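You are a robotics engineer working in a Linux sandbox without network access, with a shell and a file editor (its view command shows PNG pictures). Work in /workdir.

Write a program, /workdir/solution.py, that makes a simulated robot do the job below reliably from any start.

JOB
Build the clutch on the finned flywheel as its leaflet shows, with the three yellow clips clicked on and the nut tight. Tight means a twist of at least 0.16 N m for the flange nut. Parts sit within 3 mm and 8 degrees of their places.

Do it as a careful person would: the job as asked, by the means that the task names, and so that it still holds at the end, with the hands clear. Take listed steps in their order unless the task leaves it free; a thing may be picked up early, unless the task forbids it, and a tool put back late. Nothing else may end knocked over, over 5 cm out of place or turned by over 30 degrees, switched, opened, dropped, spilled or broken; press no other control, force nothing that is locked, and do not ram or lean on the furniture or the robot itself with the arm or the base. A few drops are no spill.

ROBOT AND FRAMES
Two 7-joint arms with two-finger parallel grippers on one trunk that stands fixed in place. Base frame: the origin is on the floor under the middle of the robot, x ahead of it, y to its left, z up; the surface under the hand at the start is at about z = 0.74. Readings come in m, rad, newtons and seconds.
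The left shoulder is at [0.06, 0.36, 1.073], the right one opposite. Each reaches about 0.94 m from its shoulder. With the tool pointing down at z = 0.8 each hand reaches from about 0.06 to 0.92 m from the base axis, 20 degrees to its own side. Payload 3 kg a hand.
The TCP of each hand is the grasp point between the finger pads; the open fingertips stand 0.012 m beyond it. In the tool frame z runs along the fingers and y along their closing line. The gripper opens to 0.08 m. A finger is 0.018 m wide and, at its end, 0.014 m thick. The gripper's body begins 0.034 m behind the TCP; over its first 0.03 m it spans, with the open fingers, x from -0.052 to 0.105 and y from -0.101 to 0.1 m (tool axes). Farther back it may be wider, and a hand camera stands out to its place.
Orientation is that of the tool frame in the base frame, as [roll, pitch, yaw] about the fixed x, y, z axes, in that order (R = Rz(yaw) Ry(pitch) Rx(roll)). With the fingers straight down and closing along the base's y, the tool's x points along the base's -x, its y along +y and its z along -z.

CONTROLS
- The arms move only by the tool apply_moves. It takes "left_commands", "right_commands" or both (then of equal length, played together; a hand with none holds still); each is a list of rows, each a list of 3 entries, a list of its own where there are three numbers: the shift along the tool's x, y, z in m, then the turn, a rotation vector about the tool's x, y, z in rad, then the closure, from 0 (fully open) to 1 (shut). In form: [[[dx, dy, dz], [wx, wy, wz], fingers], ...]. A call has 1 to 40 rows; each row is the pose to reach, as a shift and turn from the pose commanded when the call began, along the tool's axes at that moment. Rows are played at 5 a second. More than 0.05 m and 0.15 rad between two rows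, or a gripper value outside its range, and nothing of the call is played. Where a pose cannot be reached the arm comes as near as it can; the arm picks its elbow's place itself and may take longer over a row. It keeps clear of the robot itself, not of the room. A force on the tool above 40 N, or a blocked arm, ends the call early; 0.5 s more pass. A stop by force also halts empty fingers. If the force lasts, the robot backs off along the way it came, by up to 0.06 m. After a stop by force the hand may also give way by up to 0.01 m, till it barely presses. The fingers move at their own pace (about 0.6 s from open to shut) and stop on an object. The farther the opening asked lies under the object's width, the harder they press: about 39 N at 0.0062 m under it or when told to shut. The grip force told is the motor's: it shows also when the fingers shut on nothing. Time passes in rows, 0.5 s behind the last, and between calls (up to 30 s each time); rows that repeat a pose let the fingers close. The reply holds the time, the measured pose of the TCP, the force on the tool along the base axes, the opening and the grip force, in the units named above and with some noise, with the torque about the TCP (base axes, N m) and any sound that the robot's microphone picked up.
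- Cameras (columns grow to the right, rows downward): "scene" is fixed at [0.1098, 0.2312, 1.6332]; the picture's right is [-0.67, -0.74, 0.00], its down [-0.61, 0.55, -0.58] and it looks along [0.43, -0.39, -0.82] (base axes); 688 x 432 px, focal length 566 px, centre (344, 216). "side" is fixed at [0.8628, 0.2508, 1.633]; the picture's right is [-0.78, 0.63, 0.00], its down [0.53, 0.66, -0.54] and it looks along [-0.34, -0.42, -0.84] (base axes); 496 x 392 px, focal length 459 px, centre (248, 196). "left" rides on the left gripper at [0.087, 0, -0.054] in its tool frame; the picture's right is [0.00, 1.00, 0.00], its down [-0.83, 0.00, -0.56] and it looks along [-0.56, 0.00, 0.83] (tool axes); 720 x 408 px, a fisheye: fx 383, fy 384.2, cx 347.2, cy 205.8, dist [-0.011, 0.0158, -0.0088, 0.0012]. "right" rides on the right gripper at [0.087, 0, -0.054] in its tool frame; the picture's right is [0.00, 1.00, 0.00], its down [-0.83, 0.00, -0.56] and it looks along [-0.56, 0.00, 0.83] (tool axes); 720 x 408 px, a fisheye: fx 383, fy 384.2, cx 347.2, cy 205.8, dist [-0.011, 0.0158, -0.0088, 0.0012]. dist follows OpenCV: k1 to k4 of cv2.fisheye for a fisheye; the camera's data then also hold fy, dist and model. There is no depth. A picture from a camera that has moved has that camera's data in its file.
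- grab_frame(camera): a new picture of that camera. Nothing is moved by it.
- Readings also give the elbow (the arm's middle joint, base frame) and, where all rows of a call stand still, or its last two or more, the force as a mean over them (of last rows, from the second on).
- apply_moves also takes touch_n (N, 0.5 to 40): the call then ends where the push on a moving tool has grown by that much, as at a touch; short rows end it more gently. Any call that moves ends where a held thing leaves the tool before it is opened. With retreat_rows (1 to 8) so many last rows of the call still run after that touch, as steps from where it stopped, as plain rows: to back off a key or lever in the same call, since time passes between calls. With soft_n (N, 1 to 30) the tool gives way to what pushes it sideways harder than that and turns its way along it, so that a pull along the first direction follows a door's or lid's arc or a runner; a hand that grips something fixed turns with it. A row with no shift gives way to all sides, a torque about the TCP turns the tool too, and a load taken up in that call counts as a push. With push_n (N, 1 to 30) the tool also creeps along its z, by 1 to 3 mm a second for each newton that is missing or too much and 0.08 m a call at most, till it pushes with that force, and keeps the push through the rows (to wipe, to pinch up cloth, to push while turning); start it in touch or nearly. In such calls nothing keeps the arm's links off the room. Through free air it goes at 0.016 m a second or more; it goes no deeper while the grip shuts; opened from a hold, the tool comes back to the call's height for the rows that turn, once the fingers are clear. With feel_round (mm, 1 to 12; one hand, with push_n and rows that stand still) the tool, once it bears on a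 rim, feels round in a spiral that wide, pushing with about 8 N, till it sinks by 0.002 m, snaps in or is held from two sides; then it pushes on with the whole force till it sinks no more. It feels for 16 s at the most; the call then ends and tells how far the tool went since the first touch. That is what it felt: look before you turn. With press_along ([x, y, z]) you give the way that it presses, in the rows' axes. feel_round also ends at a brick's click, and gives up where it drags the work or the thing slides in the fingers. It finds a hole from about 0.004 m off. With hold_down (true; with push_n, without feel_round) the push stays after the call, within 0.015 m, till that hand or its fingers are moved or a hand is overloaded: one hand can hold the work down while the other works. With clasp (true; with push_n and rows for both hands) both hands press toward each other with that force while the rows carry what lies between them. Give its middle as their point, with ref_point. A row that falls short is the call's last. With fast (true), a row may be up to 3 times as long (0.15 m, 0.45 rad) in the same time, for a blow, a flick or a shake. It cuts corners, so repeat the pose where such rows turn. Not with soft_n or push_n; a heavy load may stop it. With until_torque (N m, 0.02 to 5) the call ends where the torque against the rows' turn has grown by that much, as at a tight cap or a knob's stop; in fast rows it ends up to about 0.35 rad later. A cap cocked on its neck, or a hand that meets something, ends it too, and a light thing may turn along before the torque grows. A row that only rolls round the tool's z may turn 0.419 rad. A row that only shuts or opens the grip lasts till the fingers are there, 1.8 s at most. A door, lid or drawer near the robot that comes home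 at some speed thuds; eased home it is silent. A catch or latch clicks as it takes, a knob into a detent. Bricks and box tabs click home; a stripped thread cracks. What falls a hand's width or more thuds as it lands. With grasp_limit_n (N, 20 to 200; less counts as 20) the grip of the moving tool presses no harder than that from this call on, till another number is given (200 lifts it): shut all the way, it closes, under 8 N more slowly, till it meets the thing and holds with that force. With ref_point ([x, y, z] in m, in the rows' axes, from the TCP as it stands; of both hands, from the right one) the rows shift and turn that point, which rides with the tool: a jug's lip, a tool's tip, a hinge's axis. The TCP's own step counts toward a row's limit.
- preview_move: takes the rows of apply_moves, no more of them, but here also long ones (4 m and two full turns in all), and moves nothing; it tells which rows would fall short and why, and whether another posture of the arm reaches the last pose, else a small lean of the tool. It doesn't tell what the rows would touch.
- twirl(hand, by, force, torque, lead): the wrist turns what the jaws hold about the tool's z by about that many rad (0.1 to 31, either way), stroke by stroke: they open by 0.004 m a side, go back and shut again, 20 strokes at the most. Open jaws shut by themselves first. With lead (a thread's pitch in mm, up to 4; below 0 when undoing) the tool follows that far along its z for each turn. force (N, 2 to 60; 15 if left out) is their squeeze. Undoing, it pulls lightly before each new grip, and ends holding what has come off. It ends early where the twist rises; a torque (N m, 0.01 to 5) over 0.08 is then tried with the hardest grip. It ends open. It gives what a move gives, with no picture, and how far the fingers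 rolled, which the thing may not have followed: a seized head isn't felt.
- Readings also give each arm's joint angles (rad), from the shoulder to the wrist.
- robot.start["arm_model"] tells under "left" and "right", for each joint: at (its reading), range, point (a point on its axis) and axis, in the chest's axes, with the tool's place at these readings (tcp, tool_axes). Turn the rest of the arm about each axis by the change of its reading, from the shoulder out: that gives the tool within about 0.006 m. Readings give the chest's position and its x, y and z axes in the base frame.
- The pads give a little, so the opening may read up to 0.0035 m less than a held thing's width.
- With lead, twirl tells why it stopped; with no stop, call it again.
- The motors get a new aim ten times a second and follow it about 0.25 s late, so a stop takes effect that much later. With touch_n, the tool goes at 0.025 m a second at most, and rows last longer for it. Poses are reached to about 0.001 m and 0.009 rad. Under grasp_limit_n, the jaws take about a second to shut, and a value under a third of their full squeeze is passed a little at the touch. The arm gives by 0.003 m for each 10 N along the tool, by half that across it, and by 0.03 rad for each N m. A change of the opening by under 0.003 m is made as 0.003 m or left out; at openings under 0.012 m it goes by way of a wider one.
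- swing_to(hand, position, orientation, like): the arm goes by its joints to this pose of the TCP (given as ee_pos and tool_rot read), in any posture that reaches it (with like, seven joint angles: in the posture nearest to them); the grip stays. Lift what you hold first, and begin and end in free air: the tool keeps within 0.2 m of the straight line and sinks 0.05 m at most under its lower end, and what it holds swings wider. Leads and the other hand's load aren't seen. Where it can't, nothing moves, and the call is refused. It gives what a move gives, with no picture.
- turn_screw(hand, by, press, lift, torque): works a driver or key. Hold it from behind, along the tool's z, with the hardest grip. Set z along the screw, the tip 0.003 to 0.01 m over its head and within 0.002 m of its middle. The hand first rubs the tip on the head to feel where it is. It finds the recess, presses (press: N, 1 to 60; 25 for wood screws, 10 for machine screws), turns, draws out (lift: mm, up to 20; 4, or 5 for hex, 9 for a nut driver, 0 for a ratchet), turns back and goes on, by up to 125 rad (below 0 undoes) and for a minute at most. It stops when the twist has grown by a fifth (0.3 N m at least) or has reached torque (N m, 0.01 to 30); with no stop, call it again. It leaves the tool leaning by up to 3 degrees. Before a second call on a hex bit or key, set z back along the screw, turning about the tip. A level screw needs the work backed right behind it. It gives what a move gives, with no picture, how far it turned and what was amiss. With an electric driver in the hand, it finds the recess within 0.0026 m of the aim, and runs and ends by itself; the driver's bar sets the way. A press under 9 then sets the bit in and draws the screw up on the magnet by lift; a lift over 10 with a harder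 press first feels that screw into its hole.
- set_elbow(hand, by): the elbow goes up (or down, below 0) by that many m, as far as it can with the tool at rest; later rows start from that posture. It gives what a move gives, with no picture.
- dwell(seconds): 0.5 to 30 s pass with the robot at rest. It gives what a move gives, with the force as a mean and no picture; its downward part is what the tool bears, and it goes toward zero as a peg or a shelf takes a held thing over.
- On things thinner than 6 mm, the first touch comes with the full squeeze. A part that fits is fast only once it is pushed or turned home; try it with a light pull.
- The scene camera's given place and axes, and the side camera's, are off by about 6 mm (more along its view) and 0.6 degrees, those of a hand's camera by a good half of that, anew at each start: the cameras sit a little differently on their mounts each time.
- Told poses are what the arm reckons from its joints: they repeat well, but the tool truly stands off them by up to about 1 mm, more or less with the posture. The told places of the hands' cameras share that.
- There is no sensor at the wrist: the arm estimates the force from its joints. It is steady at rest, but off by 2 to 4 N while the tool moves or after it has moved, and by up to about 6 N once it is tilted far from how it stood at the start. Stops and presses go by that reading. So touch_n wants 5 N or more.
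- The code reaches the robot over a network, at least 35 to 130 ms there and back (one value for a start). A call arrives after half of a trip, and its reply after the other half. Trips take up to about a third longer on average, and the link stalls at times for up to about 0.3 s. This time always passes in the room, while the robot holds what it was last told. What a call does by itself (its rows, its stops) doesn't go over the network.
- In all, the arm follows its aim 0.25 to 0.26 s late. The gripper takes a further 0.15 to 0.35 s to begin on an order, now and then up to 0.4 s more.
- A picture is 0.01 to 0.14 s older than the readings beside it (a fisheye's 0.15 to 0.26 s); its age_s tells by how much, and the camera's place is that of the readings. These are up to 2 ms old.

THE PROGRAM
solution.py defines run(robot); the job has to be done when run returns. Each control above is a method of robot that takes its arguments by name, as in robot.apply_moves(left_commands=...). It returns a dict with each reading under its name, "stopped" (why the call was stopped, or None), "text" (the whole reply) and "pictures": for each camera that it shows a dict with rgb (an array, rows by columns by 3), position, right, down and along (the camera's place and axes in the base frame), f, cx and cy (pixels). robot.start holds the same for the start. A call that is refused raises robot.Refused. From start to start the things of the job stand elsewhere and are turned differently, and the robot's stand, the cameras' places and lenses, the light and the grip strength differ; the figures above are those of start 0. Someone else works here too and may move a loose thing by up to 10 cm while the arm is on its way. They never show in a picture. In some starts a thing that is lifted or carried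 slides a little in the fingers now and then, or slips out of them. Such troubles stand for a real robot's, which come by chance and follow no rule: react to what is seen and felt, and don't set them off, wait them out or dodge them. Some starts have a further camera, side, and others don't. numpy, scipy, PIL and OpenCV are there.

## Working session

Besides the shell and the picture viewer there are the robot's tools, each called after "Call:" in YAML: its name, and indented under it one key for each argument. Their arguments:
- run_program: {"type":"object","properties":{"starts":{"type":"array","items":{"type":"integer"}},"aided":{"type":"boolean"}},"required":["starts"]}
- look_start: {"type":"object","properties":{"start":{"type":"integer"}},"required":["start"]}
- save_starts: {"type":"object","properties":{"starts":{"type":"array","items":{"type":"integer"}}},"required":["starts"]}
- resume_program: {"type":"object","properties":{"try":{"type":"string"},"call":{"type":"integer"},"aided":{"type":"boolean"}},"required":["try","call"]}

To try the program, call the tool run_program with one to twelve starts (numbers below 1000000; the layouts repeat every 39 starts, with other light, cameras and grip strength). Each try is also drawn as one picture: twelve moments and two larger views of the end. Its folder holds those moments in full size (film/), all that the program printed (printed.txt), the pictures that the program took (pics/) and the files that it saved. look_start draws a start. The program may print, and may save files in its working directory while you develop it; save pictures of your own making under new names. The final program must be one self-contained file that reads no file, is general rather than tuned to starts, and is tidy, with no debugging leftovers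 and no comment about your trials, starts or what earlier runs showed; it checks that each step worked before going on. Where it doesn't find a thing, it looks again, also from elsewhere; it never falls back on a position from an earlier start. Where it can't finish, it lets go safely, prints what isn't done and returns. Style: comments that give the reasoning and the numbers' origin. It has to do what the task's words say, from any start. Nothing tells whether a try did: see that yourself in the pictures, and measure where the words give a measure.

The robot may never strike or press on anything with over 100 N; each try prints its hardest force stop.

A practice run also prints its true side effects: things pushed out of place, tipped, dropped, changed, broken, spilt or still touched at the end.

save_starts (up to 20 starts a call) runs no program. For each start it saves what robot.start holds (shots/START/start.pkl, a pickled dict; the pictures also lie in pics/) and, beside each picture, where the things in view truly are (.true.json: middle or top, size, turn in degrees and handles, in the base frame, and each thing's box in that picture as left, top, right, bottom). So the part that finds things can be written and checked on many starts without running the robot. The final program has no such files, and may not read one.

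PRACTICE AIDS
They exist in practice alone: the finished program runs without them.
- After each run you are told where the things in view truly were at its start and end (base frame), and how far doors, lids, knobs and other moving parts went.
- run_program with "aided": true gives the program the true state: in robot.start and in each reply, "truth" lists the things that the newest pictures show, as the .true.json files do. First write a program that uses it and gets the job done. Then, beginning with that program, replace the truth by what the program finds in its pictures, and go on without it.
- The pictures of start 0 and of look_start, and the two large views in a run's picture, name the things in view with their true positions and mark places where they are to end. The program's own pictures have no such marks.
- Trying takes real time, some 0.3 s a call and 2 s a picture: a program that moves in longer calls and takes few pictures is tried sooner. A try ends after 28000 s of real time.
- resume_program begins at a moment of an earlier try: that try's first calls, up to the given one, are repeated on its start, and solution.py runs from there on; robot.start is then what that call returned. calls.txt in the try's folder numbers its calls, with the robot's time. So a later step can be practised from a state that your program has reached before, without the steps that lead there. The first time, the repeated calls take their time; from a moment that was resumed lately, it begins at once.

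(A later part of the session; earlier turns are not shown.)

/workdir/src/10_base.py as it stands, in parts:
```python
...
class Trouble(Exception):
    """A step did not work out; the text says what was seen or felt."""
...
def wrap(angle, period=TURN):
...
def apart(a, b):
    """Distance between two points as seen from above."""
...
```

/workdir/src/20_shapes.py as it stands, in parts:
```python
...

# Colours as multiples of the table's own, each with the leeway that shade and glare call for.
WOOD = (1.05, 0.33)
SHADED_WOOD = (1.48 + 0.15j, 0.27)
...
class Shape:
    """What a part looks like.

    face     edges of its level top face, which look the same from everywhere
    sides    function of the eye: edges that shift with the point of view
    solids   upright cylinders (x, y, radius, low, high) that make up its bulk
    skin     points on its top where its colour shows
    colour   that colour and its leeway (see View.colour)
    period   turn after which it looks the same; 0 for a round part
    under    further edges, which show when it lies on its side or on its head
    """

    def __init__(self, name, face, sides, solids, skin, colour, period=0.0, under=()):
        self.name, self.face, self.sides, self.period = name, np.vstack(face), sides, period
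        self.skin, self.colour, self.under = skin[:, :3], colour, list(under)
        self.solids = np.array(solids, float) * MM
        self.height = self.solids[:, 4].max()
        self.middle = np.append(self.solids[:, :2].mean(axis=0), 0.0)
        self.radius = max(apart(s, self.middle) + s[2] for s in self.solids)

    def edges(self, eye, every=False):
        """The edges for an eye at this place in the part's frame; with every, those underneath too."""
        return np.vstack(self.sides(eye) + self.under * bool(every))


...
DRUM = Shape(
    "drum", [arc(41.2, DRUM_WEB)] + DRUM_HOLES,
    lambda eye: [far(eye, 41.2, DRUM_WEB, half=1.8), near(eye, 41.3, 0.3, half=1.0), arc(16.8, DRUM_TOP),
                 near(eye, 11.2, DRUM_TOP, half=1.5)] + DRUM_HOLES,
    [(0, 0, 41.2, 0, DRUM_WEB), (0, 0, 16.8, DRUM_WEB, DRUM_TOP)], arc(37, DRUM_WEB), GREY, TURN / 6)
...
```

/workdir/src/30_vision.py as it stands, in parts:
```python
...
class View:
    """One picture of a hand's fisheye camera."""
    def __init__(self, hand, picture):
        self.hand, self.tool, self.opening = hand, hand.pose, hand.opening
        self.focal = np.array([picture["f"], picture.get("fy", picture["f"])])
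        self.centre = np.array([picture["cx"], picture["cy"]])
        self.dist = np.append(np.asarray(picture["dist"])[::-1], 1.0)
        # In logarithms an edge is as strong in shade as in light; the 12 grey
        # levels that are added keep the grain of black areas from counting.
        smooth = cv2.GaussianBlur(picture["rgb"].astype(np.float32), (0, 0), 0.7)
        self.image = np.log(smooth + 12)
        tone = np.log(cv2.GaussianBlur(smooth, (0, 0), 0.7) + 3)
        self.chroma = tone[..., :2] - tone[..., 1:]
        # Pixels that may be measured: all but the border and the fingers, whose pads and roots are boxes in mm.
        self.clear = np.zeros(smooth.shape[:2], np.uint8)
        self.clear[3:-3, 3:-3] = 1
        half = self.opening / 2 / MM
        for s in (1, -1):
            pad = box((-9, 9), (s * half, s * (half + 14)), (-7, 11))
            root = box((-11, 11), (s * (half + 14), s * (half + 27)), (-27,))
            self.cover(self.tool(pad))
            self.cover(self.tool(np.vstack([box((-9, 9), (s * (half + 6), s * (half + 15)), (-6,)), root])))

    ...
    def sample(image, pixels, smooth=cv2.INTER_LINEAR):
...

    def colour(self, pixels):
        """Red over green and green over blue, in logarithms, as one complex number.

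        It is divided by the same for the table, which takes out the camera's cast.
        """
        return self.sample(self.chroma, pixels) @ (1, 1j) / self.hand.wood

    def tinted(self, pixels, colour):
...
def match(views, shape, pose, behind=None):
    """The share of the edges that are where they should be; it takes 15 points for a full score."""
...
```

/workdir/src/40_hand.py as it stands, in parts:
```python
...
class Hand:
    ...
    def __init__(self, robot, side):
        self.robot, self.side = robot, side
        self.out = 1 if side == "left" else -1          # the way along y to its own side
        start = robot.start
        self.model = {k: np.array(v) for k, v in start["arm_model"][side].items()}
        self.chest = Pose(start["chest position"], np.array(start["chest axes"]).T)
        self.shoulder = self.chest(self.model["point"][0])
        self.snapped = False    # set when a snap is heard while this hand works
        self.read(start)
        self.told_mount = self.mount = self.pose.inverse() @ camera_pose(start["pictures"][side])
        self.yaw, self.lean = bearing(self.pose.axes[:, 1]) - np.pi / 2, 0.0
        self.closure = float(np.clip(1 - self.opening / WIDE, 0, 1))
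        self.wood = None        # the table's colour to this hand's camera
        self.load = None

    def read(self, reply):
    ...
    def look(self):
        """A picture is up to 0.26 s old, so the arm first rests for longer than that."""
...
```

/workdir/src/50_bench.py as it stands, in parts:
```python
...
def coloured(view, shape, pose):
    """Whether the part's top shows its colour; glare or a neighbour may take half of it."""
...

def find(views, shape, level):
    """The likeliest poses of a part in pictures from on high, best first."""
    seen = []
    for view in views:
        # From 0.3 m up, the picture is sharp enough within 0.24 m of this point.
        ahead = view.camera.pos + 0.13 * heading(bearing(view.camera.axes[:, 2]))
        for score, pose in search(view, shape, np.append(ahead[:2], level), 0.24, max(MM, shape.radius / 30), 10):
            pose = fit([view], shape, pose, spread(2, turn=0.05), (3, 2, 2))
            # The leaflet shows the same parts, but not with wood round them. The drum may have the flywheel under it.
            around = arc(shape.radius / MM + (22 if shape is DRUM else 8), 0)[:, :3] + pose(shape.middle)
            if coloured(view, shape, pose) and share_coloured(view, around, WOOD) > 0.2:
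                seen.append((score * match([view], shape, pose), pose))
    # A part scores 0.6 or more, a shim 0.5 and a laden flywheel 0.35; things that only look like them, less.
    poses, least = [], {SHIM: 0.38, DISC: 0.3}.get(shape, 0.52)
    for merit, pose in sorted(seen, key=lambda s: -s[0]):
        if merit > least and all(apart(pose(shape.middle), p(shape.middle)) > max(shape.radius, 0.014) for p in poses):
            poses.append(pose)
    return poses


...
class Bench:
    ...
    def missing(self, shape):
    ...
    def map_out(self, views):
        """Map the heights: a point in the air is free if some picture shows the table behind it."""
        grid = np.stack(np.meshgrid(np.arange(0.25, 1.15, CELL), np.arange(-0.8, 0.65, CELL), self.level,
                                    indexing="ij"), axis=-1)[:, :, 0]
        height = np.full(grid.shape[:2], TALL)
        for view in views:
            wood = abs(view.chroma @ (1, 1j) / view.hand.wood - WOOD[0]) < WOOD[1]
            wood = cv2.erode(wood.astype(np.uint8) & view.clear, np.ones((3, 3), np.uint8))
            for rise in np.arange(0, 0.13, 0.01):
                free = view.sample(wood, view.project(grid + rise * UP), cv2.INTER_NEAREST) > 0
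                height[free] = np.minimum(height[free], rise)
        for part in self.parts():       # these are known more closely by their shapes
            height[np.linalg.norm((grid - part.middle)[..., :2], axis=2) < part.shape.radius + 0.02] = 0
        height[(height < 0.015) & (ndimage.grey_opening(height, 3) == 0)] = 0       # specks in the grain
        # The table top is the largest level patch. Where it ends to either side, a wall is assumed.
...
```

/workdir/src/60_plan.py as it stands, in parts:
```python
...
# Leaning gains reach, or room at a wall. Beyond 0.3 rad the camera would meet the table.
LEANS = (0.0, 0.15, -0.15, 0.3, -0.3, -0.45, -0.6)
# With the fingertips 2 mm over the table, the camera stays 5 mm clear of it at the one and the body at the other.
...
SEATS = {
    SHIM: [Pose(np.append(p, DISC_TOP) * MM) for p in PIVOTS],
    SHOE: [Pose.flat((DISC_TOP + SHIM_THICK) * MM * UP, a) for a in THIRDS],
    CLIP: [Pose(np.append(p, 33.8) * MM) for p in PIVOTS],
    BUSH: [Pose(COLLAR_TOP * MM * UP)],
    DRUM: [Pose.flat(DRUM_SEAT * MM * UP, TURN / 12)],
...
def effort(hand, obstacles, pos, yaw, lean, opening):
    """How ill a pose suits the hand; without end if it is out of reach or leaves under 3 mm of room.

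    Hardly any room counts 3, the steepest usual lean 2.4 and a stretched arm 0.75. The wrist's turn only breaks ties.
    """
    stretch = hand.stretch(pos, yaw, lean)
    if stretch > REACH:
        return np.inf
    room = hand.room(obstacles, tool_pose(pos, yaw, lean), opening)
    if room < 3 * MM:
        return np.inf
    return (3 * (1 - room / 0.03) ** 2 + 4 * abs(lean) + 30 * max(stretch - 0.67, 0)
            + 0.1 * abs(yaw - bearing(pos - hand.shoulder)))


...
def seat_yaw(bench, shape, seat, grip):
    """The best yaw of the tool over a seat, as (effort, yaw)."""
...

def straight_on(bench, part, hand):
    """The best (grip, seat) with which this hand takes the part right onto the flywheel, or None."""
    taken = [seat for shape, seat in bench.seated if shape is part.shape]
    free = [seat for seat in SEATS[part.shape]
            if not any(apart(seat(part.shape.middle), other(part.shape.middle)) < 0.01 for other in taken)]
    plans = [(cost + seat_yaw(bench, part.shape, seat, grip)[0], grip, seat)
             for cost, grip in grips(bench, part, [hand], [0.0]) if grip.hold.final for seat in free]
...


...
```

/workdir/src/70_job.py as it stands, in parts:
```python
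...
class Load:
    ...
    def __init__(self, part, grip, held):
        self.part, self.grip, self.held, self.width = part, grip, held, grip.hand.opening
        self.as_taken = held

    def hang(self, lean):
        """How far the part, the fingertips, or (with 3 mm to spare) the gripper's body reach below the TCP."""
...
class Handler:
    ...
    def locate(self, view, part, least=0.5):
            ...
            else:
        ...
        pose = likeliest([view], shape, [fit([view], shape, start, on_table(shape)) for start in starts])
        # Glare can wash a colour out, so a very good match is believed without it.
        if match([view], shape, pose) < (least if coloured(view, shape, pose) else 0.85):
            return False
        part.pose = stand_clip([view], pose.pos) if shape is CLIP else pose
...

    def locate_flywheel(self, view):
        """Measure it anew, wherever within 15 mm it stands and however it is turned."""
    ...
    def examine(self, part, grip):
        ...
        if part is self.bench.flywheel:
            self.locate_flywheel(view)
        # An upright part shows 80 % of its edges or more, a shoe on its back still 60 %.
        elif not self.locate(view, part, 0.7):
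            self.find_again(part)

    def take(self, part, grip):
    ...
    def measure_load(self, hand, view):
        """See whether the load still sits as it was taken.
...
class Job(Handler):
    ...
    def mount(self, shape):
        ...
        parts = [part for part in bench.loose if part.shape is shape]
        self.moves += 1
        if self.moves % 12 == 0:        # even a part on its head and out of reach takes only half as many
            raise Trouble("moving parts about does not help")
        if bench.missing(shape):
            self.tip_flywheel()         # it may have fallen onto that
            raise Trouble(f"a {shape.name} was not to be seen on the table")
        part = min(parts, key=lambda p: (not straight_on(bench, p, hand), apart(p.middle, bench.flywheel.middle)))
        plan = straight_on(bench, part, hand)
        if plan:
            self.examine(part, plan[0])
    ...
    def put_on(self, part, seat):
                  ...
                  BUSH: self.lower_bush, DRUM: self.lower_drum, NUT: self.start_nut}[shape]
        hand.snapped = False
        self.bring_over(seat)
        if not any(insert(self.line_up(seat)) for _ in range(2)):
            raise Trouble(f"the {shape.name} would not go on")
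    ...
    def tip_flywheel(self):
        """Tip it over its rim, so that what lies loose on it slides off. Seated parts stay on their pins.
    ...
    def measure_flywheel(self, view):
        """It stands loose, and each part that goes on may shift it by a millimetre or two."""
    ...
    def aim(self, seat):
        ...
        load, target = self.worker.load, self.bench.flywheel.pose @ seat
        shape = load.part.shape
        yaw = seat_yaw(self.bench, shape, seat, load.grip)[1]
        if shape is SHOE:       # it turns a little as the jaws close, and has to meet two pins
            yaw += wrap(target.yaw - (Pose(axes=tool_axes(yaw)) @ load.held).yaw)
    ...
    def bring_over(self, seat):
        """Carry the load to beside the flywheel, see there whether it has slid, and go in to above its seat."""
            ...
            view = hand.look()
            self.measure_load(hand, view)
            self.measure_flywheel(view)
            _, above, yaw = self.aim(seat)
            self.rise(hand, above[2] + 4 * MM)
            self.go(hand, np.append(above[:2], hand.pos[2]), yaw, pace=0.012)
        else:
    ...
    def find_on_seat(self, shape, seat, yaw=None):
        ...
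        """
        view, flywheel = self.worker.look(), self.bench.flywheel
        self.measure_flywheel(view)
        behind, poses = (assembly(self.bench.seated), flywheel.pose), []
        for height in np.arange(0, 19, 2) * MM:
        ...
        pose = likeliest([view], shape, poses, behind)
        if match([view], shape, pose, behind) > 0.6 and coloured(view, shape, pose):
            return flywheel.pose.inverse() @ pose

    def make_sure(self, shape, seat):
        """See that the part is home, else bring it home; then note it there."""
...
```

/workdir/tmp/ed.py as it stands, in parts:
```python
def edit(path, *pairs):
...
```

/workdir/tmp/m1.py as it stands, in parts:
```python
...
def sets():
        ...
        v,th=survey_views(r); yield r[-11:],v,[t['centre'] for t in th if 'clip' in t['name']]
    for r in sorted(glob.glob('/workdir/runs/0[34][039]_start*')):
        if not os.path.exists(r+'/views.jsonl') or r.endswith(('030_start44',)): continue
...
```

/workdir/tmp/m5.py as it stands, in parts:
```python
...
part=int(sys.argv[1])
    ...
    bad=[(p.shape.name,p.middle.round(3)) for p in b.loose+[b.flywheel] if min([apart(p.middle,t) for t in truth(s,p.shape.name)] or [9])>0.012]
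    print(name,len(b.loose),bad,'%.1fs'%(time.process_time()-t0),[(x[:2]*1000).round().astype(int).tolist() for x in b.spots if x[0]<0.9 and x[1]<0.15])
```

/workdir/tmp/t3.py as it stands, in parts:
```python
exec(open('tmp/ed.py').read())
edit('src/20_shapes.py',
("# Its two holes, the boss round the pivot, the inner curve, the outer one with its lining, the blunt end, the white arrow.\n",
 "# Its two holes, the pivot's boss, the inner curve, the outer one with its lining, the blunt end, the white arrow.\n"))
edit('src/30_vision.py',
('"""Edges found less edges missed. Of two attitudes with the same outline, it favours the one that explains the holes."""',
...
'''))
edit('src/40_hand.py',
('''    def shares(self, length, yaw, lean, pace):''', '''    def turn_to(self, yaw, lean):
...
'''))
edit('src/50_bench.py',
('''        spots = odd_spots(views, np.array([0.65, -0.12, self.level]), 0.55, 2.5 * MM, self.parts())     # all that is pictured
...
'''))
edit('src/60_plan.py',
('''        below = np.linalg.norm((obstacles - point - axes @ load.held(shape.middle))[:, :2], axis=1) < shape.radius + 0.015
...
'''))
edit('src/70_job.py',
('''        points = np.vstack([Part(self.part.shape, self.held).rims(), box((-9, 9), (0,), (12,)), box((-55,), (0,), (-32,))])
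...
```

```bash
cd /workdir; cat > tmp/t4.py <<'E'
exec(open('tmp/ed.py').read())
edit('src/20_shapes.py',
('''# Colours as multiples of the table's own, each with the leeway that shade and glare call for.
''', '''# Colours on a scale where white is 0 and the table 1 (see View.colour), each with the leeway for shade and glare.
WOOD_CHROMA = 0.25 + 0.28j
'''),
('colour   that colour and its leeway (see View.colour)', 'colour   that colour and its leeway'))
edit('src/30_vision.py',
('''        self.chroma = tone[..., :2] - tone[..., 1:]
''', '''        self.chroma = tone[..., :2] - tone[..., 1:]     # red over green, and green over blue
'''),
('''    def colour(self, pixels):
        """Red over green and green over blue, in logarithms, as one complex number.

        It is divided by the same for the table, which takes out the camera's cast.
        """
        return self.sample(self.chroma, pixels) @ (1, 1j) / self.hand.wood
''', '''    def colour(self, pixels=None):
        """The chroma at these pixels, or at all, as one complex number.

        A camera's cast adds the same to every chroma, so it is taken out by comparing with the table's.
        """
        chroma = self.chroma if pixels is None else self.sample(self.chroma, pixels)
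        return 1 + (chroma @ (1, 1j) - self.hand.wood) / WOOD_CHROMA
'''))
edit('src/40_hand.py', ("the table's colour to this hand's camera", "the table's chroma to this hand's camera"))
edit('src/50_bench.py',
('''abs(view.chroma @ (1, 1j) / view.hand.wood - WOOD[0])''', '''abs(view.colour() - WOOD[0])'''),
('''def find(views, shape, level):''', '''def believed(view, shape, pose, least, behind=None):
    """Whether the part is there. Glare can wash a colour out, so a very good match is believed without it."""
    return match([view], shape, pose, behind) > (least if coloured(view, shape, pose) else 0.85)


def find(views, shape, level):'''))
edit('src/60_plan.py',
('LEANS = (0.0, 0.15, -0.15, 0.3, -0.3, -0.45, -0.6)', 'LEANS = (0.0, 0.15, -0.15, 0.3, -0.3, -0.45, -0.6, -0.7, -0.8)'),
('the steepest usual lean 2.4 and', 'as does the steepest lean, and'),
('''def straight_on(bench, part, hand):
    """The best (grip, seat) with which this hand takes the part right onto the flywheel, or None."""
    taken = [seat for shape, seat in bench.seated if shape is part.shape]
    free = [seat for seat in SEATS[part.shape]
            if not any(apart(seat(part.shape.middle), other(part.shape.middle)) < 0.01 for other in taken)]
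''', '''def free_seats(bench, shape):
    taken = [seat(shape.middle) for other, seat in bench.seated if other is shape]
    return [seat for seat in SEATS[shape] if all(apart(seat(shape.middle), place) > 0.01 for place in taken)]


def straight_on(bench, part, hand):
    """The best (grip, seat) with which this hand takes the part right onto the flywheel, or None."""
    free = free_seats(bench, part.shape)
'''))
edit('src/70_job.py',
('''        self.as_taken = held
''', '''        self.as_taken = held
        self.yaw = None         # the tool's yaw over its seat, once that is chosen
'''),
('''        # Glare can wash a colour out, so a very good match is believed without it.
        if match([view], shape, pose) < (least if coloured(view, shape, pose) else 0.85):
''', '''        if not believed(view, shape, pose, least):
'''),
('''        if match([view], shape, pose, behind) > 0.6 and coloured(view, shape, pose):
''', '''        if believed(view, shape, pose, 0.6, behind):
'''),
('''        self.moves += 1
''', '''        hand.snapped = False
        self.moves += 1
'''),
('''        if bench.missing(shape):
            self.tip_flywheel()         # it may have fallen onto that
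            raise''', '''        if bench.missing(shape):
            # It may have fallen onto the flywheel: onto a seat, or else beside one.
            if any(self.make_sure(shape, seat) for seat in free_seats(bench, shape)):
                return
            self.tip_flywheel()
            raise'''),
('''        hand.snapped = False
        self.bring_over(seat)
''', '''        # The yaw is chosen once: so low, a turn to another one would sweep the fingers through the shaft.
        hand.load.yaw = seat_yaw(bench, shape, seat, hand.load.grip)[1]
        self.bring_over(seat)
'''),
('''            self.locate_flywheel(view)

    def aim(''', '''            self.locate_flywheel(view)
            if self.worker.load and abs(wrap(flywheel.yaw - start.yaw)) > 0.15:
                raise Trouble("the flywheel has been turned")

    def aim('''),
('''        shape = load.part.shape
        yaw = seat_yaw(self.bench, shape, seat, load.grip)[1]
''', '''        shape, yaw = load.part.shape, load.yaw
'''),
('''            self.measure_load(hand, view)
            self.measure_flywheel(view)
            _, above, yaw = self.aim(seat)
            self.rise''', '''            self.measure_load(hand, view)
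            if shape is not DRUM:       # which may hide it from here
                self.measure_flywheel(view)
            _, above, yaw = self.aim(seat)
            self.rise'''),
('''        view, flywheel = self.worker.look(), self.bench.flywheel
        self.measure_flywheel(view)
''', '''        view, flywheel = self.worker.look(), self.bench.flywheel
        self.measure_flywheel(view)
'''),
)
E
python3 tmp/t4.py; grep -n 'Hardly any' src/60_plan.py; dev/build.sh dev/trace.py tmp/pat.py
sed -i "s#runs/0\[34\]\[039\]_start\*')):#runs/0[34][039]_start*')+glob.glob('/workdir/runs/04[45]_start*')):#" tmp/m1.py; sed -i 's/    print(name,len(b.loose),bad,/    print(name,len(b.loose),bad,len(b.fixtures),len(b.bare),/' tmp/m5.py
(timeout 560 python3 tmp/m5.py 0 > tmp/m5_0.txt 2>&1 &) ; timeout 560 python3 tmp/m5.py 1 > tmp/m5_1.txt 2>&1; sleep 15; cat tmp/m5_?.txt | sed 's/.*start//' | awk '{printf "%s | ", $0} END {print ""}' | sed 's/\[\] //g; s/ [0-9.]*s / /g'
```

```text
111:    Hardly any room counts 3, as does the steepest lean, and a stretched arm 0.75. The wrist's turn only breaks ties.
40 12 20783 4689 | 48 12 18744 5028 [[281, -95], [289, 47]] | 55 12 19160 4965 [[697, 0]] | 58 12 20901 4689 | 63 12 17796 5174 | 68 12 21549 4618 | 39 12 20737 4624 [[812, -591], [806, -599], [831, -592], [819, -604], [844, -597], [826, -606], [708, -658], [694, -662], [790, -666], [804, -666]] | 46 12 20735 4772 [[602, 15]] | 58 12 20967 4696 | 84 12 20025 4741 | 88 12 22218 4860 | 90 12 18844 5044 [[284, -140], [284, -83], [282, -117], [281, -64], [278, -73], [275, -99], [272, -78]] | 100 12 21629 4692 | 88 12 22344 4869 | 95 12 19731 4983 [[282, -94]] | 106 12 20479 4968 [[281, -90]] | 108 12 21233 4675 | 110 12 21304 4680 [[834, -580], [842, -596], [695, -633], [783, -627],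 [681, -644], [838, -612], [856, -606], [811, -625], [794, -632], [857, -616], [786, -642], [817, -638], [514, -648], [813, -649], [803, -653], [788, -658], [780, -660], [859, -638], [529, -669], [820, -658], [506, -669], [836, -669], [856, -668]] | 112 12 21168 4735 | 114 12 17302 5087 [[310, -67], [273, -66]] | 116 12 20469 4713 [[782, -643]] | 118 12 20864 4731 | 120 12 23415 4378 [[860, -328], [671, -599], [761, -587], [695, -608], [642, -612], [582, -619], [564, -617], [634, -627], [730, -623], [610, -628], [589, -625], [599, -632], [549, -627], [475, -630], [470, -635], [525, -654], [461, -635], [456, -650]] | 122 12 21476 4697 | 124 12 20730 4665 | 46 12 20565 4763 [[604, 15]] | 52 12 18920 5032 [[282, -94]] | 57 12 17816 5102 | 60 12 21504 4745 [[281, -76]] | 66 12 19419 5231 [[328, -172], [326, -11], [327, -4], [322, 13], [289, -164], [280, -126], [273, -100], [325, -324], [268, -82], [329, -342], [322, -334], [309, -324], [324, -350], [308, -336], [309, -346], [309, -360], [332, -453], [327, -448]] | 74 12 15304 5136 [[332, -221], [303, -266], [312, -398]] | 40 12 20719 4676 | 48 12 19157 5015 [[280, -96], [290, 49]] | 74 12 15190 5123 [[310, -28]] | 86 12 20843 4841 | 89 12 19771 5256 [[720, -285]] | 92 12 20304 5180 [[284, -80]] | 101 12 22455 5142 [[281, -89], [284, -36]] | 93 12 20998 4803 | 98 12 21670 4784 | 106 12 20500 4991 [[281, -90]] | 109 12 21268 4784 | 111 12 21079 4683 | 113 12 14796 5202 [[370, -178], [371, -190], [358, -191], [356, -204], [350, -40], [342, -199], [337, -212], [321, -225], [368, -354], [360, -384], [363, -389], [359, -394]] | 115 12 21273 4558 | 117 12 21868 4703 | 119 12 20480 4778 | 121 12 21242 4603 | 123 12 20697 4635 | 
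```

```bash
cd /workdir && ls && wc -l src/*.py && cat dev/build.sh && cat tmp/pat.py && awk 'length>120' src/*.py | head
```

```text
__pycache__
dev
pics
runs
shots
solution.py
src
start0
tmp
   101 src/10_base.py
   222 src/20_shapes.py
   317 src/30_vision.py
   223 src/40_hand.py
   275 src/50_bench.py
   279 src/60_plan.py
   821 src/70_job.py
  2238 total
#!/bin/bash
# build.sh extra.py ... : core + extras -> solution.py
cd /workdir; cat src/[1-8]*.py "$@" > solution.py; python3 -m py_compile solution.py
PATIENCE = 7
```

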